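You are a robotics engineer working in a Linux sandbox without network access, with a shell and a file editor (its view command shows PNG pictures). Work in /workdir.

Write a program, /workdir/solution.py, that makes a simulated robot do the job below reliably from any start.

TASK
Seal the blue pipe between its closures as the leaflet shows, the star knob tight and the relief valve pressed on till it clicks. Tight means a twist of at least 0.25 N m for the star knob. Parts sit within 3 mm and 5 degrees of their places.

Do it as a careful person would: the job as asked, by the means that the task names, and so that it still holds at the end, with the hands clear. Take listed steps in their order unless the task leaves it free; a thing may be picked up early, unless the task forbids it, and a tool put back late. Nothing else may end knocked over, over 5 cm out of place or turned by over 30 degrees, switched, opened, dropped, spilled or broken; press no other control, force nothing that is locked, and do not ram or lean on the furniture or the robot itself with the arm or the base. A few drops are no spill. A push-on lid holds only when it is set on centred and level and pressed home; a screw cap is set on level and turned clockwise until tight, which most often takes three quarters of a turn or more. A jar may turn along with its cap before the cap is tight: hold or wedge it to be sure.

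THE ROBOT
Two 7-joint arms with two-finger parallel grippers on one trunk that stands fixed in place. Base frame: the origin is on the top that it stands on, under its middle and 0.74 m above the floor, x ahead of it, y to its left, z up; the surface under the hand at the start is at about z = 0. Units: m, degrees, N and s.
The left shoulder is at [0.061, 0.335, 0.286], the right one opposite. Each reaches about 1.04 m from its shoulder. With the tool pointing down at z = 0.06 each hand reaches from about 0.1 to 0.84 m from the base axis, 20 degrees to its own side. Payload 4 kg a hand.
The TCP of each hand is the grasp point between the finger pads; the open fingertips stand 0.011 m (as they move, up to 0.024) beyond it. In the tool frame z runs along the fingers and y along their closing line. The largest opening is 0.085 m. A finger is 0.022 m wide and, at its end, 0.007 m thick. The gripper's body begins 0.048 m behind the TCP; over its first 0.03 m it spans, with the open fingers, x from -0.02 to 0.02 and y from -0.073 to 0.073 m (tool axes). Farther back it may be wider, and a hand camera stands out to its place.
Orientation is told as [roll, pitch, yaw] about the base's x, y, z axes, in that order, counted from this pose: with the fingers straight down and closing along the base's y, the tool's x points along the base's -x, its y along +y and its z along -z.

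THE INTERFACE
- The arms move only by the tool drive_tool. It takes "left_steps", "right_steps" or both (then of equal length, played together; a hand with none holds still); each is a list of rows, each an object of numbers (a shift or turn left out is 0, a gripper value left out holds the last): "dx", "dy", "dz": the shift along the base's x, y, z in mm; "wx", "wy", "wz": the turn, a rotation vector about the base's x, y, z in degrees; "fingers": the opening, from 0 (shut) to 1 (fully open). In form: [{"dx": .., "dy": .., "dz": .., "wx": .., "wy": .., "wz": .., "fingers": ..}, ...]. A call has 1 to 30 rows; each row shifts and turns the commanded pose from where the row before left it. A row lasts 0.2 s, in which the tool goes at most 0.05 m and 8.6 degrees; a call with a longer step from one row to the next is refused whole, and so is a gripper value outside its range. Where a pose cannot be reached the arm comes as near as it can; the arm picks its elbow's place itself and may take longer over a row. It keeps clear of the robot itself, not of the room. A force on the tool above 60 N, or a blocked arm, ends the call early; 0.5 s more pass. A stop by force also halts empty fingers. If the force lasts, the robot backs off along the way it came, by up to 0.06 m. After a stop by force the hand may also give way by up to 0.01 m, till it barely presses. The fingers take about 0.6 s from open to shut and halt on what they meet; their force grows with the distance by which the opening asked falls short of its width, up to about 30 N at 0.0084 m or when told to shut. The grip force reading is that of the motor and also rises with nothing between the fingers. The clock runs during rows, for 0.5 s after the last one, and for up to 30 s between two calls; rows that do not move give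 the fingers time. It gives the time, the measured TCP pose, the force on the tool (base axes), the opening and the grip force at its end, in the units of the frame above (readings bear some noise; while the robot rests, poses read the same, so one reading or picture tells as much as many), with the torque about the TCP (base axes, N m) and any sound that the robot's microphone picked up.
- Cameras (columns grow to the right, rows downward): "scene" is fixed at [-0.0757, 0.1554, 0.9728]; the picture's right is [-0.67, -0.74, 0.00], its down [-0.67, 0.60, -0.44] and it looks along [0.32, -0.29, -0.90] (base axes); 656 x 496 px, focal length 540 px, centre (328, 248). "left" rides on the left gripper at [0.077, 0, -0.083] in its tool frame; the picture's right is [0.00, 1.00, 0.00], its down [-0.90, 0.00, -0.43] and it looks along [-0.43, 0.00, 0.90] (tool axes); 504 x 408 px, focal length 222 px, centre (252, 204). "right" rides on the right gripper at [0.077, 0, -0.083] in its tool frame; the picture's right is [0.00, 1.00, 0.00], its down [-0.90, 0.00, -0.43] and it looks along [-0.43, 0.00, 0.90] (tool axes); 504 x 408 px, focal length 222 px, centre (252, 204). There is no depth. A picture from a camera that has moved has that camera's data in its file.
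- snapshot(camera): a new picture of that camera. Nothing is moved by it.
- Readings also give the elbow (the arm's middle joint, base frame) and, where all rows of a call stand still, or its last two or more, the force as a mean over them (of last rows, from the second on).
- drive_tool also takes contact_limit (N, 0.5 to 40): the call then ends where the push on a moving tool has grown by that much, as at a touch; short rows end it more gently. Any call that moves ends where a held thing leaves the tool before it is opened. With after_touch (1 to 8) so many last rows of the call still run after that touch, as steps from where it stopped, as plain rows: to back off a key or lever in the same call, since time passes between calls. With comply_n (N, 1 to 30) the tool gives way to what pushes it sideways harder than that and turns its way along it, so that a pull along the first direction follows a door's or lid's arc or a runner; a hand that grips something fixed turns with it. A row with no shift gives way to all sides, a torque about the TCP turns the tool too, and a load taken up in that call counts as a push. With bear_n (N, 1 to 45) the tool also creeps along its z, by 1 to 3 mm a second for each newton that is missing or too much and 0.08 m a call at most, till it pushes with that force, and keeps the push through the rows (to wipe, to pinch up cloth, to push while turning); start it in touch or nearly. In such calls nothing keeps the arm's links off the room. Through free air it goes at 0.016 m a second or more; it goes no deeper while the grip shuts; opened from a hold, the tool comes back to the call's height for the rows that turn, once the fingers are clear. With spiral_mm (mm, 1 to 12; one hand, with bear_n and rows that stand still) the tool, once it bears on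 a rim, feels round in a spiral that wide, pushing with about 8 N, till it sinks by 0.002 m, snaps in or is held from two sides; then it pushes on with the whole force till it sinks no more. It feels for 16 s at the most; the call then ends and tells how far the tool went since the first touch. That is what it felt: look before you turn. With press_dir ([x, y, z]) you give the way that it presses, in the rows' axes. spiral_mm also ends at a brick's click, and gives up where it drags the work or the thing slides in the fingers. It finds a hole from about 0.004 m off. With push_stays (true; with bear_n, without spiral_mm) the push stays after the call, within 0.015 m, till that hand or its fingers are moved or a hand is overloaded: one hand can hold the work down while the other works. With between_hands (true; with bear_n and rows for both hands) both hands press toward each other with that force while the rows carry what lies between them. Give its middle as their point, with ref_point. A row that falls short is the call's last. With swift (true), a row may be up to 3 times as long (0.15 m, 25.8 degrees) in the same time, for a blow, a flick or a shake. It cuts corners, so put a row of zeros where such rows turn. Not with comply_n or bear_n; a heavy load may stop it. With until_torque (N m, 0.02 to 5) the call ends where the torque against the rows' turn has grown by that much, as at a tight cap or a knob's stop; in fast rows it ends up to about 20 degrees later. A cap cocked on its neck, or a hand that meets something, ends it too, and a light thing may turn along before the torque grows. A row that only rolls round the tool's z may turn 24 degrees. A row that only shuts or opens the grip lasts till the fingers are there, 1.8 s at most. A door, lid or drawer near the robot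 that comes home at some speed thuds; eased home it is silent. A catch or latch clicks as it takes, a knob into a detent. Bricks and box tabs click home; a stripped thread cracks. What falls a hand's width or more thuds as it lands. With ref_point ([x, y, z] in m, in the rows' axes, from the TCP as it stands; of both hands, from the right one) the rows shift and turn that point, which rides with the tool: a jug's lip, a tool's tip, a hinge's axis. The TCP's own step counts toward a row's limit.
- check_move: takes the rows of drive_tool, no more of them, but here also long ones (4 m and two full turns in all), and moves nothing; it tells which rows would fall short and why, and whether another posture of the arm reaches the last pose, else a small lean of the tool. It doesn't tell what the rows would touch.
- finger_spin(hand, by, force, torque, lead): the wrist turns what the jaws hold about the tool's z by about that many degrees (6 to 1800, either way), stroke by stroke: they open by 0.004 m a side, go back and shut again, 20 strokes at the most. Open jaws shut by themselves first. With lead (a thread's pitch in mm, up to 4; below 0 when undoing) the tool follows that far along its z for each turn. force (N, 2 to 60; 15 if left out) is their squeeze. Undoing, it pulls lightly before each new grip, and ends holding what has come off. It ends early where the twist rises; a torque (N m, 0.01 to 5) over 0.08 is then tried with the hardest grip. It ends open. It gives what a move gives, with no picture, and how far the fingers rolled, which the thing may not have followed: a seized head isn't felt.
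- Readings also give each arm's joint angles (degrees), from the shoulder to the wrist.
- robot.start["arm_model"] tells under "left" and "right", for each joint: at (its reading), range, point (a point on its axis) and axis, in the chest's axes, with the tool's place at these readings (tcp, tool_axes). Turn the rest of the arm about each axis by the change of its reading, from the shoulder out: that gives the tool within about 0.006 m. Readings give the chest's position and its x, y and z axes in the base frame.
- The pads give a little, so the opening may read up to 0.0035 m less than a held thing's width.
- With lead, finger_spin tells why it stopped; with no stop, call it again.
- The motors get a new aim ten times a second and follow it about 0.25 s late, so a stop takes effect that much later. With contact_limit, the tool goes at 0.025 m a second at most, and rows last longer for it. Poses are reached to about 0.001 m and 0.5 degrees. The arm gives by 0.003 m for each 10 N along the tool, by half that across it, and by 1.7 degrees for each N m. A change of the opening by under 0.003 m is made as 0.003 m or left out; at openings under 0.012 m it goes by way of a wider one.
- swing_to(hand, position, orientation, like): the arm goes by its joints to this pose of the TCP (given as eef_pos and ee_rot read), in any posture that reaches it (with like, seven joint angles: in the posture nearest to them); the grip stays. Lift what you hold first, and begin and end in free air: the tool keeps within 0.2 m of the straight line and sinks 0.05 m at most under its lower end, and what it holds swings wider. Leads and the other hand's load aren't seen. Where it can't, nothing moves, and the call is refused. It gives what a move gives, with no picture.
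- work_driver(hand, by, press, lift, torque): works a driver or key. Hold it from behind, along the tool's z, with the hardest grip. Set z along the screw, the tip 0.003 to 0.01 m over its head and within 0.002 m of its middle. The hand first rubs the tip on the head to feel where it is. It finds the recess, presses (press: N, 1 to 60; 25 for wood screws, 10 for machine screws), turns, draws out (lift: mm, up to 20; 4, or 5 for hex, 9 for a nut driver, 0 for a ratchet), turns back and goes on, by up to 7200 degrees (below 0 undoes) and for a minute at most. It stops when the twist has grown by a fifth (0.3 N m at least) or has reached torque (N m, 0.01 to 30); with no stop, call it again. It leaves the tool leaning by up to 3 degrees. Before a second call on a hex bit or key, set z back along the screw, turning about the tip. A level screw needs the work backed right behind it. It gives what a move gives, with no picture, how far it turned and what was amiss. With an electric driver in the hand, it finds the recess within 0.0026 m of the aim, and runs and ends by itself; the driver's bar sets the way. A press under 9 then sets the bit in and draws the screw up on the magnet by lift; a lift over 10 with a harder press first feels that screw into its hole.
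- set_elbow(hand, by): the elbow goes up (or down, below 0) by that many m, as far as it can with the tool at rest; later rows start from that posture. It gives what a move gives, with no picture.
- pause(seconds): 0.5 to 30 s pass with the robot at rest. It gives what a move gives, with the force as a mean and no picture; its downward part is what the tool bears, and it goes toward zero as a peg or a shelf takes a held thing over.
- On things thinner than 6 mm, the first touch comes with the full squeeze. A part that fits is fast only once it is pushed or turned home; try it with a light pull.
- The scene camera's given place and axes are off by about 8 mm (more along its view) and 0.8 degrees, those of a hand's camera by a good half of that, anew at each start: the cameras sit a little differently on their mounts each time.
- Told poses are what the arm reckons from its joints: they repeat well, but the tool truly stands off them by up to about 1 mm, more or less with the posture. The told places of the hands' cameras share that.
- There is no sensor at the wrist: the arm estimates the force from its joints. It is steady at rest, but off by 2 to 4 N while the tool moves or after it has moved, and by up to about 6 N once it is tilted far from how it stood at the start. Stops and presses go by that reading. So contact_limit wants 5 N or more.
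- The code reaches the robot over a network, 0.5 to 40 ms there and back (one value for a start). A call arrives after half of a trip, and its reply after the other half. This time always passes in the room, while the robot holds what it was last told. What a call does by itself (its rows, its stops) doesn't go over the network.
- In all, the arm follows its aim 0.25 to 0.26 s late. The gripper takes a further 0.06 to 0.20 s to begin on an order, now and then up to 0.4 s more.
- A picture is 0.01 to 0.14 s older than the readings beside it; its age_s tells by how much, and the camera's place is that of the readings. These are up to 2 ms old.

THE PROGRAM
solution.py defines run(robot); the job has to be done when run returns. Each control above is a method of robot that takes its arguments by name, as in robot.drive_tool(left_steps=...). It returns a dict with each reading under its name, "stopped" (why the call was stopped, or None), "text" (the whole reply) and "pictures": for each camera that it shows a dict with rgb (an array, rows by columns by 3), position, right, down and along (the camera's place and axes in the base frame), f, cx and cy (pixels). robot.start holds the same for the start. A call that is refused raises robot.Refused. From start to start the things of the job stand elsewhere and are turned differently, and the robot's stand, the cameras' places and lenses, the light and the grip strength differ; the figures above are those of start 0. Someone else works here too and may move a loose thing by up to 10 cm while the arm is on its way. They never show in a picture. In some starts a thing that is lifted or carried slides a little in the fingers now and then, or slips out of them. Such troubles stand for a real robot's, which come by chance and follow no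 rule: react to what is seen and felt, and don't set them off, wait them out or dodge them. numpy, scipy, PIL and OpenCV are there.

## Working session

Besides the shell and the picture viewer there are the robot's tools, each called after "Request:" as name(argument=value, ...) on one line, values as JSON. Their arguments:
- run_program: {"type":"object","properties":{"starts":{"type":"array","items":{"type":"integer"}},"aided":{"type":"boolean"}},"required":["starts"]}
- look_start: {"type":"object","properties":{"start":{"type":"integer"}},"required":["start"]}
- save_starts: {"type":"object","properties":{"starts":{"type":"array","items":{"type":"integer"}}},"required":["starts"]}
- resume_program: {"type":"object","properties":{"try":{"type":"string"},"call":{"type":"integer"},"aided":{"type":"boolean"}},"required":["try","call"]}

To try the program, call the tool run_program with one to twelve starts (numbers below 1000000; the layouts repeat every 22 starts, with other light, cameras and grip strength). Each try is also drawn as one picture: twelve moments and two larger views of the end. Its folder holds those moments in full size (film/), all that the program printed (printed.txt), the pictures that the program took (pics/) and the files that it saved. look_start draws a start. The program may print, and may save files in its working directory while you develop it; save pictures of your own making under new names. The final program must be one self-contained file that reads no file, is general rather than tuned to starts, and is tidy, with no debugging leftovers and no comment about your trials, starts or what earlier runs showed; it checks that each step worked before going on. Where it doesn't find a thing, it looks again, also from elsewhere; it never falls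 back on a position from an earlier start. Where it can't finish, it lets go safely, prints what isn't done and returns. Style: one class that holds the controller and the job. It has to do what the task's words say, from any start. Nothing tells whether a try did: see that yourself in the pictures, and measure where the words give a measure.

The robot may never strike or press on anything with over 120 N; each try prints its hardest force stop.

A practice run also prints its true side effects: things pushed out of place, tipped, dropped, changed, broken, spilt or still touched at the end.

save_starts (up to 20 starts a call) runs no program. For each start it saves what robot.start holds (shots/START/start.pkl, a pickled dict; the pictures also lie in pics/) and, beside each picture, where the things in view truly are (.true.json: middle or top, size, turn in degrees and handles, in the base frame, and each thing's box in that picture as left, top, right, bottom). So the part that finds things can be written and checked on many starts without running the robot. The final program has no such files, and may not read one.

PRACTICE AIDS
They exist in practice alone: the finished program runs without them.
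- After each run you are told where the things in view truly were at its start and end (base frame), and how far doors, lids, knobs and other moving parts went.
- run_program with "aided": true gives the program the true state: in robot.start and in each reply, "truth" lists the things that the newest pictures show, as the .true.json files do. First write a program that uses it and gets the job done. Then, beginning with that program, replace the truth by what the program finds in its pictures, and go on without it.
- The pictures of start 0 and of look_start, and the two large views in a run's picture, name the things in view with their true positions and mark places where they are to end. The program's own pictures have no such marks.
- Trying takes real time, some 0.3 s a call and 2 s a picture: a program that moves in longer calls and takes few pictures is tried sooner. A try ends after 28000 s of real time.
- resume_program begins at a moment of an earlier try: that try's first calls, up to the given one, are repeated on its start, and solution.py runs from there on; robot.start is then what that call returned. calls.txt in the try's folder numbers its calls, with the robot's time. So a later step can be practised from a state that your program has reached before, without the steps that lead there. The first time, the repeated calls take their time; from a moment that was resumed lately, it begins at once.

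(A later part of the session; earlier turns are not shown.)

```bash
cd /workdir; ls; ls dev; wc -l src/*.py; cat src/a_head.py
```

```text
dev
pics
runs
shots
solution.py
src
start0
S.npy
am6.py
c1.py
c2.py
c3.py
c4.py
cache.py
cal.pkl
collect.py
core1.py
data.py
det.pkl
ed.py
exp1.py
fitgrip.py
g1.py
g10.py
g2.py
g3.py
g4.py
g5.py
g6.py
g7.py
g8.py
g9.py
h1.py
h2.py
h3.py
h4.py
h5.py
h6.py
i1.py
job1.py
job2.py
kin0.py
lib0.py
m1.py
m2.py
meas.py
mk.sh
mont.py
mt.py
n2.py
n3.py
n4.py
near.pkl
near.py
o1.py
o2.py
o3.py
o4.py
o5.py
o6.py
o7.py
o8.py
o9.py
off.py
ov.py
ov2.py
ovh.py
p1.py
pl1.py
r1.py
r2.py
r3.py
replay.py
rows.pkl
rows2.pkl
rows3.pkl
s1.py
s2.py
show.sh
tr.py
tri.py
truth.py
vis1.py
z_debug.py
  536 src/a_head.py
  124 src/b_robot.py
  173 src/c_see.py
  254 src/d_move.py
  493 src/e_job.py
 1580 total
"""Assembles the pipe pressure test rig in the order of its leaflet.

Parts are found by colour and measured by fitting their outlines to single pictures. The arms travel above
everything on the bench and come down only along straight lines that were checked for clearance.
Lengths are in metres, except in the tables of shapes, which are in millimetres.
"""
from itertools import product

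import cv2
import numpy as np
from scipy.spatial.transform import Rotation


class Bag:
    """A record of named values."""

    def __init__(self, **values):
        vars(self).update(values)


class Setback(Exception):
    """A step did not work out and has to be begun again."""


# Geometry

UP = np.array([0.0, 0.0, 1.0])
FLAT = np.array([1.0, 1.0, 0.0])


def unit(vectors):
    return vectors / np.maximum(np.linalg.norm(vectors, axis=-1, keepdims=True), 1e-12)


def turned(yaw, pitch=0.0, roll=0.0):
    return Rotation.from_euler("xyz", np.stack(np.broadcast_arrays(roll, pitch, yaw), -1), degrees=True).as_matrix()


def heading(vector):
    return np.degrees(np.arctan2(vector[1], vector[0]))


def angle_between(one, other):
    return np.degrees(np.arccos(np.clip(one @ other, -1, 1)))


def levelled(axis, rotation):
    """The rotation nearest to this one that points the axis straight up."""
    normal = np.cross(rotation @ axis, UP)
    return Rotation.from_rotvec(unit(normal) * angle_between(rotation @ axis, UP), degrees=True).as_matrix() @ rotation


def from_segment(points, start, end):
    span = np.subtract(end, start) + 1e-9
    share = np.clip(((points - start) * span).sum(-1) / (span * span).sum(-1), 0, 1)
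    return np.linalg.norm(points - start - share[..., None] * span, axis=-1)


def lathe(*profile, x=0.0, y=0.0, sides=36):
    """Corners of a convex turned shape, from (radius, height) pairs."""
    angles = np.pi / 2 + np.arange(sides) * 2 * np.pi / sides
    return np.vstack([np.c_[x + r * np.cos(angles), y + r * np.sin(angles), np.full(sides, z)]
                      for r, z in profile]) / 1000


def block(xs, ys, zs):
    return np.stack(np.meshgrid(xs, ys, zs), -1).reshape(-1, 3) / 1000


def body(colour, *pieces, kind="solid"):
    """Convex pieces whose joint outline shows in pictures; other kinds are a "bore" and single "edges"."""
    return Bag(colour=colour, pieces=pieces, kind=kind)


def drum(centre, axis, radius, length):
    """The signed distance from a cylinder, as a function of points."""
    def distance(points):
        along = (points - centre) @ axis
        across = np.sqrt(np.maximum(((points - centre) ** 2).sum(-1) - along ** 2, 0)) - radius
        along = np.abs(along) - length / 2
        return np.hypot(np.maximum(along, 0), np.maximum(across, 0)) + np.minimum(np.maximum(along, across), 0)
    return distance


def wedge(pose, faces):
    """The signed distance from a convex solid with faces (nx, ny, nz, offset), as a function of points."""
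    faces = np.array(faces, float)
    return lambda points: ((points - pose.centre) @ (pose.turn @ faces[:, :3].T) - faces[:, 3]).max(-1)


# The robot

HANDS = ("left", "right")
OTHER = {"left": "right", "right": "left"}
WITHOUT_PADS, WITH_PADS = slice(38), slice(52)
FINGERS_DOWN = np.diag([-1.0, 1.0, -1.0])
FULL_OPENING = 0.085
PAD_HALF_WIDTH = 0.011
LEVERS = np.array([0.5, 0.55, 0.4, 0.45, 0.25, 0.3, 0.08])
TRUNK = [((0, 0, 0), (0, 0, 0.02), 0.06), ((-0.09, 0, 0.09), (0.055, 0, 0.09), 0.036),
         ((0, 0, 0.1), (-0.165, 0, 0.71), 0.03), ((-0.13, -0.07, 0.82), (-0.13, 0.07, 0.82), 0.09)]
OPEN_FINGER = np.reshape([
    (-10.73, 42.6, -23.99, -10.67, 42.6, 4.99), (-5.44, 42.6, 10.9, 5.75, 42.6, 10.88),
    (10.42, 42.56, 8.31, 9.91, 48.82, 9.19), (7.06, 55.92, -4.81, 7.03, 56, -21.31),
    (10.72, 25.1, -53.58, 10.35, 33.68, -43.54), (10.38, 8.45, -48.41, 10.27, 14.87, -48.35),
    (10.39, 1.34, -50.16, 10.37, 6.84, -48.67), (10.56, 15.25, -49.05, 10.47, 15.28, -50.49),
    (8.15, 16.93, -50.02, 7.84, 20.6, -51.7), (7.4, 60.95, -31.31, 7.39, 66.32, -33.28),
    (8.52, 20.55, -52.23, 8.25, 22.91, -54.25)], (-1, 2, 3)) / 1000
OPEN_JAWS = body("dark", *OPEN_FINGER, *OPEN_FINGER[:, ::-1] * (1, -1, 1), kind="edges")


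def pointing(yaw, tilt, roll=0.0):
    return turned(yaw, tilt, roll) @ FINGERS_DOWN


def fingertip(width):
    """How far the fingers reach beyond the TCP at this opening."""
    return 0.011 + 0.92 * (np.sqrt(0.0572 ** 2 - (width / 2 - 0.0047) ** 2) - 0.0429)


def hand_balls(width):
    """Balls (x, y, z, radius) that fill the hand in the tool frame: those of the pads, and all others."""
    tip, half = fingertip(width), width / 2
    pad = [(x, half + 0.0035, tip - back, 0.0045) for x in (-0.007, 0.007) for back in (0.004, 0.016, 0.03)]
    pad += [(0, half + 0.007, tip - 0.024, 0.008)]
    side = [(0, half + 0.012, tip - 0.046, 0.016), (0, half + 0.016, tip - 0.064, 0.018), (0, 0.046, -0.075, 0.02),
            (0, 0.014, -0.068, 0.02), (0.05, 0.024, -0.172, 0.026), (-0.043, 0.008, -0.091, 0.016),
            (-0.043, 0.008, -0.107, 0.016)]
    middle = [(0.082, 0, -0.096, 0.02), (0.055, 0, -0.112, 0.012), (0.022, 0, -0.105, 0.017),
              (-0.022, 0, -0.105, 0.017), (0, 0, -0.122, 0.042), (0, 0, -0.16, 0.043), (0, 0, -0.2, 0.043),
              (0, 0, -0.24, 0.043), (0, 0, -0.275, 0.048), (0, 0, -0.31, 0.054)]
    mirror = (1, -1, 1, 1)
    return np.vstack([pad, np.multiply(pad, mirror)]), np.vstack([side, np.multiply(side, mirror), middle])


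def hand_pieces(width):
    """Convex pieces of the hand, in the tool frame, that stand in its own camera's picture."""
    tip, half = 1000 * fingertip(width), 500 * width
    pad = block((-11, 11), (half, half + 13), (tip - 38, tip))
    link = np.vstack([block((-14, 14), (half, half + 26), tip - 40), block((-19, 19), (12, 66), -66)])
    return [pad, link, pad * (1, -1, 1), link * (1, -1, 1), block((-20, 20), (-45, 45), (-70, -50))]


# The things of the job

def part(name, colour, radius, length, *pieces, bore=(), pitches=(0, 90), usual=1, spins=(0,), count=1, alike=False):
    """A round part about its z axis. It rests at one of the pitches, mostly the first; alike ends may be swapped."""
    bodies = [body(colour, *pieces)] + [body(colour, *bore, kind="bore")] * bool(bore)
    return Bag(name=name, colour=colour, radius=radius / 1000, length=length / 1000, bodies=bodies,
               corners=np.vstack(pieces), pitches=pitches, usual=usual, spins=spins, count=count, alike=alike,
               slender=length > 2 * radius)


SEAL = part("seal", "black", 20, 16, lathe((20, -8), (20, 0)), lathe((15.7, 0), (15.7, 6), (14, 8)),
            bore=(lathe((11.7, -8)), lathe((12, 8))), pitches=(0, 180, 90), usual=2, count=2)
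CORE = part("filler core", "cream", 10.5, 114, lathe((10.5, -57), (10.5, 56), (9.5, 57)), alike=True)
PIPE = part("pipe", "blue", 20, 120, lathe((20, -60), (20, 60)), alike=True)
CLOSURE = part("top closure", "red", 26, 20, lathe((26, -10), (26, 9), (25, 10)))
KNOB = part("star knob", "black", 19, 23, lathe((16.3, -1), (16.3, 9.4), (14.4, 11.5)), lathe((7, -11.5), (7, 0)),
            *(lathe((7.5, -1), (7.5, 9.4), (5.6, 11.5), x=-11.9, sides=16) @ turned(72 * lobe) for lobe in range(5)),
            pitches=(0, 46, 90, 180), spins=(0, 24, 48))
VALVE = part("relief valve", "brass", 11, 40, lathe((9.9, -20), (11.2, -18.7), (11.2, -7.3), (9.9, -6)),
             lathe((8.7, -10), (8.7, 14)), lathe((9.5, 10), (10.8, 11.3), (10.8, 18.7), (9.5, 20)),
             pitches=(0, 90, 180), usual=2)
PEG = part("peg", "blue", 30, 8, lathe((30, -4), (30, 4)), pitches=(0,))
PARTS = (SEAL, PEG, CORE, PIPE, CLOSURE, KNOB, VALVE)

ROD = Bag(x=-0.022, radius=0.004, top=0.187)
NIPPLE = Bag(x=0.058, radius=0.01, top=0.04)
PLATE_TOP = 0.02
PLATE_FACES = [(1, 0, 0, 0.08), (-1, 0, 0, 0.08), (0, 1, 0, 0.045), (0, -1, 0, 0.045), (0, 0, 1, PLATE_TOP)]
PLATE_HOLES = [(x, y) for x in (-70, 70) for y in (-35, 35)]
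PLATE_BODIES = [body("black", *(lathe((4, 20), x=x, y=y, sides=16) for x, y in PLATE_HOLES)),
                body(None, block((-79.5, 79.5), (-44.5, 44.5), 19))]
NIPPLE_BODY = body("brass", lathe((10, 20), (10, 26), x=58, sides=6), lathe((5, 26), (5, 38), (3.5, 40), x=58))
PLATE_MARKS = [("brass", lathe((0, 28), x=58, sides=1)[0], lathe((22, 28), x=58, sides=8))] + [
    ("black", lathe((0, 20), x=x, y=y, sides=1)[0], lathe((7.5, 20), x=x, y=y, sides=8)) for x, y in PLATE_HOLES]

LEAFLET_LEAN = turned(0, 0, 60)
LEAFLET_FACES = [(1, 0, 0, 0.21), (-1, 0, 0, 0.21), (0, 1, 0, 0.193), (*LEAFLET_LEAN[:, 2], 0), (0, 0, 1, 0.265)]
LEAFLET_SHEET = block(np.linspace(-210, 210, 8), np.linspace(0, 305, 6), 0) @ LEAFLET_LEAN.T
LEAFLET_MARKS = [(colour, LEAFLET_LEAN @ (x, y, 0) / 1000, lathe((ring, 0), x=x, y=y, sides=8) @ LEAFLET_LEAN.T)
                 for colour, x, y, ring in [
                     ("red", -51, 138, 26), ("red", 50, 105, 26), ("red", -11, 172, 16), ("red", -109, 70, 18),
                     ("blue", -109, 42, 22), ("blue", 148, 232, 22), ("blue", 120, 140, 28), ("blue", -154, 104, 24),
                     ("brass", 147, 42, 18), ("brass", 155, 140, 18), ("black", -154, 140, 22),
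                     ("black", 50, 141, 20), ("black", -51, 226, 24), ("black", -113, 172, 16),
                     ("black", 92, 172, 16), ("black", -11, 262, 16), ("black", -155, 199, 24),
                     ("black", 85, 42, 28)]]
SHELVED_FACES = [(0, -1, 0, 0.15), (0, 0, 1, 0.18)]
CLUTTER, CRUISE, STANDOFF = 0.205, 0.235, 0.08
TIGHTENING_TORQUE = 0.45
AROUND = np.vstack([np.zeros(3), turned([0, 180, 60, 240, 120, 300])[:, :, 0]])
SLANTS = (0, -15, 15, -30, 30, -38, 38, -45, 45, -55, 55, -65, 65)
LYING_SLANTS = (90, -90, 75, -75, 105, -105)
SLIPS = [Bag(drop=0, swivel=0, spread=(0.0002, 0.0007, 0.0002, 0.01, 0.004), reaches=(4, 3), doubt=0)] + [
    Bag(drop=drop, swivel=0, spread=(0.0005, 0.0007, 0.002, 0.01, 0.02), reaches=(8, 4, 3), doubt=0.07)
    for drop in (0.002, 0.007, 0.013)] + [
    Bag(drop=0, swivel=swivel, spread=(0.004, 0.0007, 0.002, 0.01, 0.2), reaches=(16, 8, 4, 3), doubt=0.15)
    for swivel in (0, -30, 30)]


def task(name, kind, post, foot, width, low, deep=0, proud=0, play=0, flipped=False, force=10, slants=SLANTS):
    """A step of the leaflet.

    The part's foot ends at this height, and stands proud of it until it is turned or pressed home. It has this play
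    on its post. It is held where it has this width, the fingers this low above its foot and this deep past its axis.
    """
    return Bag(name=name, kind=kind, post=post, foot=foot / 1000, rest=(foot + proud) / 1000, width=width / 1000,
               low=low / 1000, deep=deep / 1000, play=play / 1000, turn=turned(0, 180 * flipped), force=force,
               slants=slants, squeeze=(width - 7) / 1000 if kind is SEAL else 0)


STEPS = [task("lower seal", SEAL, ROD, foot=20, width=31.4, low=8.5, play=7),
         task("filler core", CORE, ROD, foot=20, width=21, low=98, deep=8),
         task("pipe", PIPE, ROD, foot=28, width=40, low=100, deep=8, play=5),
         task("upper seal", SEAL, ROD, foot=140, width=40, low=9.5, play=7, flipped=True),
         task("top closure", CLOSURE, ROD, foot=152, width=52, low=5),
         task("star knob", KNOB, ROD, foot=172, width=36, low=10, proud=7, force=6, slants=(0,)),
         task("relief valve", VALVE, NIPPLE, foot=28, width=21.4, low=26, proud=5.5)]


def inverted(step):
    """The step as it would be for its part upside down."""
    if step.kind is SEAL:
        return next(other for other in STEPS if other.kind is SEAL and other is not step)
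    return Bag(**{**vars(step), "turn": turned(0, 180), "low": 0.003 if step.kind is KNOB else step.low})


def lies(turn):
    return abs(turn[2, 2]) < 0.9


def hold_for(step, hand, slant, lying=False):
    """The part's pose in the tool frame at which the tool has this slant once the part is upright.

    A slender part that is lying is taken so that the fingers clear the bench.
    """
    kind, tip, upright = step.kind, fingertip(step.width), pointing(0, slant)
    if lying and kind.slender:
        sine, cosine = np.abs(upright[2, [2, 0]])
        anchor = np.array([0, 0, tip - min((kind.radius - 0.002 - PAD_HALF_WIDTH * sine) / cosine, 0.008)])
        height = kind.length - 0.014
    else:
        anchor = np.array([0 if step.deep else -0.008 * np.clip(slant / 20, -1, 1), 0, tip - step.deep])
        lowest = min(upright[2] @ (x, 0, tip) for x in (-PAD_HALF_WIDTH, PAD_HALF_WIDTH))
        height = step.low + upright[2] @ anchor - lowest
    return Bag(hand=hand, centre=anchor + (kind.length / 2 - height) * upright[2], turn=upright.T @ step.turn)


def stances(thing, top, slant):
    """The tool's rotations for taking a thing whose top points this way with such a slant.

    An upright star knob is taken with one lobe on one pad and two on the other.
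    """
    if not lies(thing.turn):
        return pointing(heading(thing.turn[:, 0]) + np.arange(90, 450, 36 if thing.kind is KNOB else 15), slant)
    tilts = slant + np.array([1, -1]) * angle_between(top, UP)
    return pointing(heading(top) + np.array([0, 180]), tilts)[np.abs(tilts) < 58]


def righted(hold, goal, rotation):
    """The tool's rotation nearest to this one at which the held part stands or lies as at the goal."""
    axis = hold.turn[:, 2]
    return levelled(unit(axis * axis[2] - UP) if lies(goal.turn) else axis * goal.turn[2, 2], rotation)


def on_spot(kind, spot, turn):
    """The pose of a part that rests so on the bench."""
    return Bag(kind=kind, centre=spot - (kind.corners @ turn[2]).min() * UP, turn=turn)


# Pictures

TINTS = {"red": (1.0, 0.26), "blue": (-0.3, -0.32), "cream": (0.09, 0.23), "brass": (0.23, 0.7)}
BLOB_LEVELS = {"blue": (0.25, 0.55), "cream": (0.5,), "red": (0.4,), "brass": (0.55,), "black": (0.85, 1.3, 1.8)}
BALL = unit(block((-1, 0, 1), (-1, 0, 1), (-1, 0, 1))) * 1.05


def balanced(rgb):
    """The picture scaled so that the bench top is about (1, 1, 1)."""
    rgb = rgb.astype(np.float32) + 4
    some = rgb[::4, ::4].reshape(-1, 3)
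    some = some[some.mean(1) >= np.median(some.mean(1))]
    tints, cast = np.log(some / some.mean(1, keepdims=True)), np.zeros(3)
    for spread in (0.2, 0.1, 0.05, 0.05):
        weights = np.exp(-((tints - cast) ** 2).sum(1) / spread ** 2) + 1e-12
        cast = weights @ tints / weights.sum()
    white = np.exp(cast) * np.average(some.mean(1), weights=weights)
    return cv2.GaussianBlur(rgb / white.astype(np.float32), (0, 0), 0.6)


def likeness(rgb, colour):
    logs = np.log(rgb)
    tint = logs[..., :2] - logs[..., 1:]
    if colour in ("dark", "black"):
        return -logs.mean(-1) / 0.6 - 2 * np.linalg.norm(tint, axis=-1) * (colour == "black")
    typical = np.array(TINTS[colour], np.float32)
    typical /= typical @ typical
    share, aside = tint @ typical, np.abs(tint[..., 0] * typical[1] - tint[..., 1] * typical[0])
    return np.clip(np.minimum(share - aside, 3 - share), 0, 1)


def project(view, points):
    local = (points - view.origin) @ view.axes.T
    return (local[..., :2] / np.maximum(local[..., 2:], 1e-3) * view.focal + view.middle).clip(-9000, 9000)


def at_height(view, pixel, height):
    ray = np.append((pixel - view.middle) / view.focal, 1) @ view.axes
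    return view.origin + ray * (height - view.origin[2]) / min(ray[2], -0.02)


def sample(image, pixels, mode=cv2.INTER_LINEAR):
    flat = pixels.reshape(len(pixels), -1, 2).astype(np.float32)
    values = cv2.remap(image, flat, None, mode, borderMode=cv2.BORDER_REPLICATE)
    return values.reshape(pixels.shape[:-1] + image.shape[2:])


def cover(view, pieces, farthest=np.inf):
    """Notes that these convex pieces hide whatever lies beyond them."""
    for corners in pieces:
        distance = min(np.linalg.norm(corners - view.origin, axis=1).max(), farthest)
        corners = corners[(corners - view.origin) @ view.axes[2] > 0.008]
        if len(corners) > 2:
            polygon = cv2.convexHull(np.rint(project(view, corners)).astype(np.int32))
            (left, top), (right, bottom) = polygon.min((0, 1)).clip(0), (polygon.max((0, 1)) + 1).clip(0)
            window = view.cover[top:bottom, left:right]
            if window.size:
                shade = cv2.fillConvexPoly(window.copy(), polygon - np.int32([left, top]), float(distance))
                np.minimum(window, shade, out=window)


def visible(view, points):
    pixels = project(view, points)
    inside = np.all((pixels > 2) & (pixels < np.array(view.cover.shape[::-1]) - 3), -1)
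    return inside & (np.linalg.norm(points - view.origin, axis=-1) <= sample(view.cover, pixels, cv2.INTER_NEAREST))


def blobs(view, colour, free):
    """Convex outlines of the patches of one colour."""
    for level in BLOB_LEVELS[colour]:
        mask = ((view.like[colour] > level) & free).astype(np.uint8)
        for line in cv2.findContours(mask, cv2.RETR_LIST, cv2.CHAIN_APPROX_SIMPLE)[0]:
            if cv2.contourArea(line, True) < -8:
                yield cv2.convexHull(np.vstack([line + shift for shift in 0.45 * BALL[:, :2]]).astype(np.float32))


def centroid(polygon):
    moments = cv2.moments(polygon)
    return np.array([moments["m10"], moments["m01"]]) / max(moments["m00"], 1e-9)


def outline(view, shape, centre, turn):
    """Points on the outline of a body in space, and the outward direction at each in the picture."""
    rings = []
    for piece in shape.pieces:
        corners = centre + piece @ turn.T
        if shape.kind != "edges":
            order = cv2.convexHull(project(view, corners).astype(np.float32), returnPoints=False)[:, 0]
            corners = corners[np.append(order, order[0])]
        pixels = project(view, corners)
        sides = np.diff(pixels, axis=0)
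        normals = unit(sides[:, ::-1] * (1, -1))
        ends = np.append(0, np.cumsum(np.linalg.norm(sides, axis=1)))
        count = 12 if shape.kind == "edges" else int(np.clip(ends[-1] / 2.5, 8, 120))
        stops = (np.arange(count) + 0.5) / count * ends[-1]
        rings.append(Bag(points=np.stack([np.interp(stops, ends, values) for values in corners.T], 1),
                         outward=normals[np.searchsorted(ends, stops).clip(1, len(normals)) - 1],
                         normals=normals, offsets=(pixels[:-1] * normals).sum(1)))
    points, outward = np.vstack([ring.points for ring in rings]), np.vstack([ring.outward for ring in rings])
    owner = np.repeat(np.arange(len(rings)), [len(ring.points) for ring in rings])
    keep, pixels = np.ones(len(points), bool), project(view, points)
    for number, ring in enumerate(rings if shape.kind != "edges" else ()):
        inside = (pixels @ ring.normals.T - ring.offsets).max(1) < 0
        keep &= (owner == number) | (inside == (shape.kind == "bore"))
    return points[keep], outward[keep] * (-1 if shape.kind == "bore" else 1)


def edges(view, colour, pixels, normals, reach):
    """How far along each normal the colour ends, and how clearly it does."""
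    steps = np.arange(-reach - 2, reach + 2.1, 0.5)
    rays = pixels[:, None] + normals[:, None] * steps[:, None]
    sideways = 0.7 * normals[:, None, ::-1] * (1, -1)
    rgb = (sample(view.rgb, rays + sideways) + sample(view.rgb, rays - sideways)) / 2
    slope = np.linalg.norm(rgb[:, 2:] - rgb[:, :-2], axis=2)
    if colour is None:
        drop = np.clip(slope[:, 3:-3] / rgb[:, 4:-4].mean(2) / 0.12, 0, 1)
    else:
        like = likeness(rgb, colour)
        if colour == "blue":  # Its sheen leaves little colour at the pipe's dark rim.
            like = np.clip(likeness(rgb, "dark"), like, np.minimum(5 * like, 1))
        drop = np.clip(like[:, :-8] - like[:, 8:], 0, 1)
    rows = np.arange(len(pixels))[:, None]
    best = (slope[:, 3:-3] * drop * np.exp(-(steps[4:-4] / reach) ** 2 / 2)).argmax(1)[:, None]
    near = best + np.arange(7)
    peak = np.maximum(slope[rows, near] - 0.6 * slope[rows, near].max(1, keepdims=True), 0) + 1e-9
    return (peak * steps[near + 1]).sum(1) / peak.sum(1), np.clip(2 * drop[rows, best][:, 0] - 0.4, 0, 1)


def fit(view, bodies, centre, turn, spread, frame=np.eye(3), reaches=(5, 3, 2)):
    """Moves the bodies until their outline lies on the picture's edges.

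    The spread tells how far they may be expected to shift along (m) and turn about (rad) the frame's axes.
    A seventh unknown takes up the blur that makes dark things look thinner.
    """
    prior = np.eye(7) / 0.4
    prior[:6, :6] = np.kron(np.eye(2), frame.T) / np.maximum(spread, 1e-6)[:, None]
    prior, moved = prior.T @ prior, np.zeros(7)
    for reach in reaches:
        rows, total = [], 0
        for shape in bodies:
            points, normals = outline(view, shape, centre, turn)
            total += len(points)
            shown = visible(view, points) if len(points) else np.zeros(0, bool)
            if shown.any():
                points, normals = points[shown], normals[shown]
                pixels, depth = project(view, points), (points - view.origin) @ view.axes[2:].T
                rate = np.c_[normals * view.focal, -((pixels - view.middle) * normals).sum(1)] @ view.axes / depth
                gaps, trust = edges(view, shape.colour, pixels, normals, reach)
                rows.append(np.c_[rate, np.cross(points - centre, rate), np.ones(len(rate)), gaps - moved[6], trust])
        if not rows:
            return Bag(centre=centre, turn=turn, quality=0.0, shown=0.0)
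        rows, step = np.vstack(rows), np.zeros(7)
        rates, gaps, trust = rows[:, :7], rows[:, 7], rows[:, 8]
        for scale in reach * np.array([1, 0.5, 0.3, 0.3]):
            weighted = rates.T * trust / (1 + ((gaps - rates @ step) / scale) ** 2)
            step = np.linalg.solve(weighted @ rates + prior, weighted @ gaps - prior @ moved)
        moved += step
        centre, turn = centre + step[:3], Rotation.from_rotvec(step[3:6]).as_matrix() @ turn
    agreement = trust * np.exp(-((gaps - rates @ step) / 0.9) ** 2)
    return Bag(centre=centre, turn=turn, quality=agreement.sum() / (len(gaps) + 2), shown=len(gaps) / total)


def spotted(view, marks, centres, yaws):
    """For each pose on the bench, how many of the marks stand out from the ring around them."""
    turns, score = turned(yaws), np.zeros(len(yaws))
    for colour, middle, ring in marks:
        points = centres[:, None] + np.vstack([middle, ring]) @ turns.transpose(0, 2, 1)
        like = sample(view.like[colour], project(view, points))
        contrast = like[:, 0] - np.sort(like[:, 1:], 1)[:, -3]
        score += np.where(visible(view, points[:, 0]), np.clip(2 * contrast, 0, 1.2) - 0.2, 0)
    return score


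def match(view, marks, random):
    """The best pose on the bench for a pattern of marks, taking each coloured patch for one of them."""
    best, yaws = Bag(score=0.0), np.arange(0.0, 360.0, 2.0)
    for colour in {mark[0] for mark in marks} & {"red", "brass"}:
        for blob in blobs(view, colour, view.cover > 0):
            for middle in (mark[1] for mark in marks if mark[0] == colour):
                spot = at_height(view, centroid(blob), middle[2])
                if np.linalg.norm(spot) < 1.2:
                    centres = spot - turned(yaws) @ middle
                    scores = spotted(view, marks, centres, yaws)
                    if scores.max() > best.score:
                        best = Bag(score=scores.max(), centre=centres[scores.argmax()], yaw=yaws[scores.argmax()])
    if best.score > 0:
        size = np.mean([np.linalg.norm(ring - middle, axis=1).mean() for _, middle, ring in marks])
        centres = best.centre + 0.25 * size * random.normal(size=(600, 3)) * FLAT
        yaws = best.yaw + 100 * size * random.normal(size=600)
        scores = spotted(view, marks, centres, yaws)
        top = np.argsort(-scores)[:12]
        best = Bag(score=scores.max(), centre=centres[top].mean(0), turn=turned(yaws[top].mean()))
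    return best


def resting(view, kind, blob, turn, floor=0.0):
    """The part put on the bench so that it covers the patch, and how well it does."""
    corners = kind.corners @ turn.T
    pixel = aim = centroid(blob)
    for _ in range(2):
        centre = at_height(view, pixel, floor - corners[:, 2].min())
        polygon = cv2.convexHull(project(view, centre + corners).astype(np.float32))
        pixel = pixel + aim - centroid(polygon)
    shared = cv2.intersectConvexConvex(blob, polygon)[0]
    overlap = shared / (cv2.contourArea(blob) + cv2.contourArea(polygon) - shared)
    return Bag(kind=kind, centre=centre, turn=turn, overlap=overlap)


def rests(view, kind, blob):
    """The ways in which a part may rest to make this patch."""
    if kind is CORE:
        guess = resting(view, kind, blob, np.eye(3), PEG.length)
        around = project(view, guess.centre * FLAT + lathe((21, 8), sides=12))
        if np.median(sample(view.like[PEG.colour], around)) > 0.2:
            return [guess]
    guesses = []
    for pitch in kind.pitches if resting(view, kind, blob, np.eye(3)).overlap > 0.15 else ():
        yaws = kind.spins if pitch % 90 == 0 else range(0, 360, 30)
        if pitch == 90:
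            yaw = max(range(0, 180, 15), key=lambda a: resting(view, kind, blob, turned(a, 90)).overlap)
            yaws = [yaw] if kind.alike else [yaw, yaw + 180]
        guesses += [resting(view, kind, blob, turned(yaw, pitch)) for yaw in yaws]
    return guesses


def uncertainty(view, point):
    """How far off a point on the bench may be that is placed by this picture."""
    sight = point - view.origin
    return view.doubt * (sight @ sight) / max(-sight[2] - 0.03, 0.005)


def measure(view, thing):
    """Fits a resting part to the picture. An unusual rest is believed less readily, unless the part has fallen."""
    kind, pitch = thing.kind, round(angle_between(thing.turn[:, 2], UP))
    spin = 0.3 if lies(thing.turn) or kind is KNOB else 0
    found = fit(view, kind.bodies, thing.centre, thing.turn, [0.01, 0.01, 0, 0, 0, spin])
    found.kind, found.error = kind, uncertainty(view, found.centre) / max(found.shown, 0.1) ** 2
    unusual = pitch not in kind.pitches[:kind.usual] and kind not in view.fallen
    found.credit = found.quality * found.shown ** 0.5 - 0.12 * unusual
    return found


def same_rest(one, other):
    agreement = one.turn[:, 2] @ other.turn[:, 2]
    return one.kind is other.kind and (abs(agreement) if one.kind.alike else agreement) > 0.8


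def same_spot(one, other):
    reach = one.error + other.error + one.kind.radius
    return one.kind.colour == other.kind.colour and np.linalg.norm(one.centre - other.centre) < min(reach, 0.06)


def recognise(view, blob, kinds, known):
    """The part that explains a patch best. The lead that it has over its rivals is handed on between pictures."""
    guesses = [guess for kind in kinds for guess in rests(view, kind, blob)]
    least = max([0.62] + [guess.overlap - 0.15 for guess in guesses])
    found = [measure(view, guess) for guess in guesses if guess.overlap >= least]
    for thing in found:
        thing.lead = thing.credit + max((old.lead for old in known if same_spot(old, thing) and same_rest(old, thing)),
                                        default=0)
    best = max(found, key=lambda thing: thing.lead, default=None)
    if best:
        best.lead = min([0.15] + [best.lead - rival.lead for rival in found if not same_rest(rival, best)])
    return best
```

```bash
cd /workdir; cat src/b_robot.py src/c_see.py
```

```text
class PipeTestJob:
    """Controls both arms and does the job."""

    def __init__(self, robot):
        self.robot, self.state = robot, robot.start
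        self.random = np.random.default_rng(0)
        self.arms = {hand: self.read_arm(hand) for hand in HANDS}
        self.mounts = {hand: Bag(pictures=[]) for hand in HANDS}
        self.plate = self.leaflet = self.wall = self.held = self.hold = None
        self.loose, self.seated, self.fallen, self.viewpoints, self.failures = [], [], [], [], 0
        centres, radii = (np.concatenate(both) for both in zip(*map(self.body_of, HANDS)))
        ways = turned(np.arange(0, 360, 30))[:, :, 0]
        extents = (centres @ ways.T + radii[:, None]).max(0).clip(0.3) + 0.04
        self.first_room = wedge(Bag(centre=0, turn=np.eye(3)), np.c_[ways, extents])
        self.search_around = (self.position("left") + self.position("right")) / 4

    # Readings and kinematics

    def position(self, hand):
        return np.array(self.state[hand + "_eef_pos"])

    def rotation(self, hand):
        roll, pitch, yaw = self.state[hand + "_ee_rot"]
        return pointing(yaw, pitch, roll)

    def joints(self, hand):
        return np.radians(self.state[hand + "_joint angles"])

    def width(self, hand):
        return self.state[hand + "_grip_width"]

    def grip_force(self, hand):
        return self.state[hand + "_grip_force"]

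    def read_arm(self, hand):
        model, chest = self.state["arm_model"][hand], np.array(self.state["chest position"])
        arm = Bag(at=np.radians(model["at"]), points=model["point"] + chest, axes=unit(np.array(model["axis"])),
                  tcp=model["tcp"] + chest, tool=Rotation.from_matrix(np.transpose(model["tool_axes"])).as_matrix())
        arm.low, arm.high = np.radians(model["range"]).T
        arm.cross = np.cross(np.eye(3), arm.axes[:, None])
        tcp, tool, points, axes = (x[0] for x in self.forward(arm, np.zeros((1, 7))))
        arm.shoulder = np.append(points[0, :2], points[1, 2])
        arm.lengths = np.diff([*points[1::2, 2], tcp[2]])
        arm.signs, arm.upright = np.sign(axes.sum(1)), tool
        return arm

    @staticmethod
    def forward(arm, joints):
        """TCP, tool axes, joint points and joint axes for each row of joint angles."""
        turn, shift = np.tile(np.eye(3), (len(joints), 1, 1)), np.zeros((len(joints), 3))
        points, axes = [], []
        for i, angle in enumerate((joints - arm.at).T[:, :, None, None]):
            points.append(turn @ arm.points[i] + shift)
            axes.append(turn @ arm.axes[i])
            cross = arm.cross[i]
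            turn = turn @ (np.eye(3) + np.sin(angle) * cross + (1 - np.cos(angle)) * (cross @ cross))
            shift = points[-1] - turn @ arm.points[i]
        return turn @ arm.tcp + shift, turn @ arm.tool, np.stack(points, 1), np.stack(axes, 1)

    def converge(self, arm, joints, position, rotation, rounds):
        """The nearest joint angles that reach the poses, and the room left to the limits (below 0: not reached)."""
        for step in range(rounds + 1):
            tcp, tool, points, axes = self.forward(arm, joints)
            error = np.hstack([position - tcp, np.cross(tool, rotation, axis=-2).sum(-1) / 2])
            if step < rounds:
                rates = np.concatenate([np.cross(axes, tcp[:, None] - points), axes], 2)
                normal = rates.transpose(0, 2, 1) @ rates + 2e-5 * np.eye(6)
                joints = joints + np.clip((rates @ np.linalg.solve(normal, error[..., None]))[..., 0], -0.3, 0.3)
        room = np.minimum(joints - arm.low, arm.high - joints).min(1)
        return joints, np.where(np.linalg.norm(error, axis=1) < 1e-3, room, -1.0)

    def postures(self, arm, position, rotation, swivels=(0, -25, 25)):
        """Elbow-up solutions for the poses, and the index of the pose that each belongs to."""
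        def euler(matrix, flip):
            sign = np.where(flip, -1.0, 1.0)
            return [np.arctan2(sign * matrix[:, 1, 2], sign * matrix[:, 0, 2]),
                    sign * np.arccos(np.clip(matrix[:, 2, 2], -1, 1)),
                    np.arctan2(sign * matrix[:, 2, 1], -sign * matrix[:, 2, 0])]

        upper, fore, hand = arm.lengths
        index, swivel, flip = (x.ravel() for x in np.meshgrid(np.arange(len(position)), np.radians(swivels), [0, 1]))
        reach = position[index] - hand * rotation[index, :, 2] - arm.shoulder
        span, along = np.linalg.norm(reach, axis=1, keepdims=True), unit(reach)
        cosine = np.clip((upper ** 2 + span ** 2 - fore ** 2) / (2 * upper * span), -1, 1)
        above = unit(UP - along * along[:, 2:])
        outward = np.cos(swivel)[:, None] * above + np.sin(swivel)[:, None] * np.cross(along, above)
        first = cosine * along + np.sqrt(1 - cosine ** 2) * outward
        second, hinge = unit(reach - upper * first), np.cross(outward, along)
        shoulder, elbow = (np.stack([np.cross(hinge, link), hinge, link], 2) for link in (first, second))
        wrist = elbow.transpose(0, 2, 1) @ rotation[index] @ arm.upright.T
        bend = np.arccos(np.clip((first * second).sum(1), -1, 1))
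        joints = arm.signs * np.stack([*euler(shoulder, shoulder[:, 2, 0] > 0), bend, *euler(wrist, flip)], 1)
        near = (bend > 0.3) & (np.abs(joints[:, 4]) < 2.4) & np.all((joints > arm.low) & (joints < arm.high), 1)
        index = index[near]
        joints, room = self.converge(arm, joints[near], position[index], rotation[index], 3)
        return joints[room > 0.06], index[room > 0.06]

    def track(self, arm, joints, shift):
        """The joint angles along a straight shift of the tool, and the least room to the limits on the way."""
        position, rotation = self.forward(arm, joints)[:2]
        count = int(np.linalg.norm(shift, axis=-1).max(initial=0) / 0.025) + 1
        path, room = [joints], np.ones(len(joints))
        for step in range(1, count + 1):
            joints, left = self.converge(arm, joints, position + shift * step / count, rotation, 2)
            smooth = (np.abs(joints - path[-1]).max(1) < 0.35) & (joints[:, 3] > 0.3)
            room = np.minimum(room, np.where(smooth, left, -1))
            path.append(joints)
        return np.stack(path, 1), room

    def balls(self, hand, joints, width):
        """Balls that fill the upper arm (7), the forearm (7), the hand (24), its pads (14) and what it holds."""
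        tcp, tool, points, _ = self.forward(self.arms[hand], joints)
        local = np.vstack(hand_balls(width)[::-1])
        if self.held and self.held.hand == hand:
            kind = self.held.kind
            along = np.linspace(-1, 1, 5)[:, None] * max(kind.length / 2 - kind.radius / 2, 0)
            local = np.vstack([local, np.c_[self.held.centre + along * self.held.turn[:, 2], [kind.radius] * 5]])
        share = np.linspace(0, 1, 8)[:-1, None]
        shoulder, elbow, wrist = (points[:, i, None] for i in (1, 3, 5))
        centres = np.concatenate([elbow + share * (shoulder - elbow), wrist + (1 - share) * (elbow - wrist),
                                  tcp[:, None] + local[:, :3] @ tool.transpose(0, 2, 1)], 1)
        return centres, np.concatenate([np.full(7, 0.055), [0.06], np.full(6, 0.046), local[:, 3]])

    # Seeing

    def calibrate(self, hand, view):
        """Finds the hand camera's pose in the tool frame from where the open jaws show in its pictures."""
        tool, mount = self.rotation(hand), self.mounts[hand]
        told = Bag(**{**vars(view), "origin": (view.origin - self.position(hand)) @ tool, "axes": view.axes @ tool})
        if not mount.pictures:
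            mount.origin, mount.axes = told.origin, told.axes
        if self.width(hand) < FULL_OPENING - 0.001 or len(mount.pictures) > 7:
            return
        mount.pictures.append(view.rgb)
        told.rgb = np.mean(mount.pictures, 0)
        points, normals = (x[::2] for x in outline(told, OPEN_JAWS, np.zeros(3), np.eye(3)))
        shifts = block(*[np.arange(-14, 14.1, 1.4)] * 3)
        pixels = project(told, shifts[:, None] + points)
        dark = cv2.GaussianBlur(likeness(told.rgb, "dark"), (0, 0), 1.2)
        drops = (sample(dark, pixels - 1.5 * normals) - sample(dark, pixels + 1.5 * normals)).clip(0, 1).sum(1)
        starts = [shifts[number] for number in np.argsort(-drops)[:5]]
        jaws = max((fit(told, [OPEN_JAWS], start, np.eye(3), [0.01] * 6, reaches=(5, 3, 2, 2))
                    for start in starts), key=lambda found: found.quality * found.shown)
        mount.origin, mount.axes = (told.origin - jaws.centre) @ jaws.turn, told.axes @ jaws.turn
        mount.q = jaws.quality

    def develop(self, camera, picture):
        """A picture with its corrected camera, its colours and the places where the robot stands in the way."""
        view = Bag(origin=np.array(picture["position"]), focal=picture["f"], rgb=balanced(picture["rgb"]), doubt=0.02,
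                   axes=np.array([picture["right"], picture["down"], picture["along"]]),
                   middle=np.array([picture["cx"], picture["cy"]]) - 0.5, fallen=self.fallen)
        view.like = {colour: likeness(view.rgb, colour) for colour in BLOB_LEVELS}
        view.cover = np.full(view.rgb.shape[:2], np.inf, np.float32)
        if camera in HANDS:
            self.calibrate(camera, view)
            tcp, tool, mount = self.position(camera), self.rotation(camera), self.mounts[camera]
            view.origin, view.axes, view.doubt = tcp + tool @ mount.origin, mount.axes @ tool.T, 0.004
            cover(view, [tcp + piece @ tool.T for piece in hand_pieces(self.width(camera))], 0)
        balls = [(np.add(start, share * np.subtract(end, start)), radius)
                 for start, end, radius in TRUNK for share in np.linspace(0, 1, 16)]
        for hand, arm in self.arms.items():
            centres, radii = self.balls(hand, self.joints(hand)[None], self.width(hand))
            balls += list(zip(centres[0], radii))[:14 if hand == camera else None]
            balls += [(arm.shoulder * (1, 1, share), 0.05) for share in np.linspace(0, 1, 8)]
        cover(view, [np.maximum(centre + radius * BALL, (-9, -9, 0)) for centre, radius in balls])
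        return view

    def look(self, camera, picture=None):
        """Takes a picture and brings what is known of the bench up to date."""
        view = self.develop(camera, picture or self.robot.snapshot(camera=camera)["pictures"][camera])
        self.notice_leaflet(view)
        if self.leaflet:
            cover(view, [self.leaflet.centre + LEAFLET_SHEET @ self.leaflet.turn.T])
            self.notice_wall(view)
        if self.held and self.held.hand == camera:
            self.notice_held(view)
        self.notice_plate(view)
        self.notice_parts(view)
        return view

    def notice_leaflet(self, view):
        if self.leaflet and self.leaflet.error < 0.006:
            return
        found = match(view, LEAFLET_MARKS, self.random)
        if found.score > 4:
            found.error = uncertainty(view, found.centre) + 0.03 / found.score
            if not self.leaflet or found.error < self.leaflet.error:
                self.leaflet = found

    def notice_wall(self, view):
        """Gathers evidence for the line behind the leaflet where the bench top meets the wall's dark rail."""
        if not self.wall:
            yaws, depths = (x.ravel() for x in np.meshgrid(np.arange(-25, 25.1, 1), np.arange(0.18, 0.42, 0.006)))
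            turns = self.leaflet.turn @ turned(yaws)
            self.wall = Bag(turns=turns, feet=self.leaflet.centre + depths[:, None] * turns[:, :, 1], views=0,
                            scores=-10 * depths - np.abs(yaws) / 10)
        wall = self.wall
        if wall.views < 10:
            line = wall.feet[:, None] + np.linspace(-0.9, 0.9, 91)[:, None] * wall.turns[:, None, :, 0]
            for gap in (0.008, 0.022):
                bench, rail = (line + side * gap * wall.turns[:, None, :, 1] for side in (-1, 1))
                rises = np.diff([sample(view.like["black"], project(view, x)) for x in (bench, rail)], axis=0)[0]
                wall.scores += ((rises - 0.5).clip(0, 1) * visible(view, bench) * visible(view, rail)).sum(1)
            wall.centre, wall.turn = wall.feet[wall.scores.argmax()], wall.turns[wall.scores.argmax()]
            wall.views += 1

    def rig_pieces(self):
        """Convex pieces of the rod and of the parts that are already in their places."""
        pieces = [self.plate.centre + lathe((5, 20), (5, 187), x=1000 * ROD.x, sides=8) @ self.plate.turn.T]
        for step in self.seated:
            place = self.place(step)
            pieces.append(place.centre + 1.04 * step.kind.corners @ place.turn.T)
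        return pieces

    def notice_plate(self, view):
        stacked = max([PLATE_TOP] + [step.foot + step.kind.length for step in self.seated if step.post is ROD])
        rod = body(None, lathe((4, min(1000 * stacked + 6, 183)), (4, 184), (3, 187), x=1000 * ROD.x))
        bodies, guesses = PLATE_BODIES + [NIPPLE_BODY, rod], []
        if self.plate:
            cover(view, self.rig_pieces())
            guesses.append(fit(view, bodies, self.plate.centre, self.plate.turn, [0.005, 0.005, 0, 0, 0, 0.05]))
        marked = None if guesses and guesses[0].quality > 0.45 else match(view, PLATE_MARKS, self.random)
        if marked and marked.score > 1.4:
            found = fit(view, bodies, marked.centre, marked.turn, [0.01, 0.01, 0, 0, 0, 0.1])
            well_known = self.plate and self.plate.error < 0.005
            if not well_known or found.quality > 0.5 and np.linalg.norm(found.centre - self.plate.centre) < 0.15:
                guesses.append(found)
        view.plate = max(guesses, key=lambda guess: guess.quality * guess.shown ** 0.5, default=None)
        view.guesses = guesses
        if view.plate and view.plate.quality * view.plate.shown ** 0.5 > 0.36:
            view.plate.error = uncertainty(view, view.plate.centre) / view.plate.shown
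            if view.plate.quality < 0.55 and not (self.plate and view.plate is guesses[0]):
                view.plate.error += 0.005
            if self.supersedes(view.plate, self.plate):
                self.plate = view.plate
        else:
            view.plate = None

    @staticmethod
    def supersedes(new, old):
        """Whether a new sighting is about as exact as the old one, or shows that the thing was moved."""
        if not old or new.error < max(1.3 * old.error, 0.002):
            return True
        return np.linalg.norm(new.centre - old.centre) > 2 * new.error

    def on_bench(self, point):
        """Whether a loose part can stand there."""
        if min(np.linalg.norm((point - arm.shoulder) * FLAT) for arm in self.arms.values()) > 0.85:
            return False
        if self.wall and not -0.95 < (point - self.wall.centre) @ self.wall.turn[:, 1] < -0.02:
            return False
        return not self.plate or wedge(self.plate, PLATE_FACES[:4])(point) > 0

    def missing(self, kind):
        """How many parts of this kind must still be somewhere on the bench."""
        return kind.count - sum(step.kind is kind for step in self.seated) - bool(self.held and self.held.kind is kind)

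    def notice_parts(self, view):
        """Recognises the coloured patches, and follows or forgets the parts that no patch accounts for."""
        found, free = [], ~np.isfinite(view.cover)
        for colour in BLOB_LEVELS:
            kinds = [kind for kind in PARTS if kind.colour == colour and self.missing(kind)]
            for blob in blobs(view, colour, free) if kinds else ():
                middle = centroid(blob).tolist()
                if not any(cv2.pointPolygonTest(thing.blob, middle, False) > 0 for thing in found
                           if thing.kind.colour == colour or thing.kind is PIPE):
                    thing = recognise(view, blob, kinds, self.loose)
                    if thing and thing.credit > 0.5 and self.on_bench(thing.centre):
                        thing.blob = blob
                        found.append(thing)
        view.found = list(found)
        cover(view, [thing.centre + thing.kind.corners @ thing.turn.T for thing in found if thing.kind.alike])
        kept = []
        for old in self.loose:
            new = next((thing for thing in found if same_spot(old, thing)), None)
            if not new:
                new = measure(view, old)
                new.lead = old.lead
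                if new.credit < 0.4:
                    if new.quality > 0.3 or new.shown < 0.7 or new.error > max(2 * old.error, 0.008):
                        kept.append(old)
                    continue
                found.append(new)
            if not self.supersedes(new, old):
                found = [old if thing is new else thing for thing in found]
        for thing in found:
            thing.view = view
        self.loose = []
        for thing in sorted(found + kept, key=lambda thing: 10 * thing.error - thing.credit):
            if self.missing(thing.kind) and not any(same_spot(thing, other) for other in self.loose):
                self.loose.append(thing)

    def believed(self, kind):
        """The most credible sightings of a kind of part, no more than there can be."""
        return [thing for thing in self.loose if thing.kind is kind][:self.missing(kind)]
```

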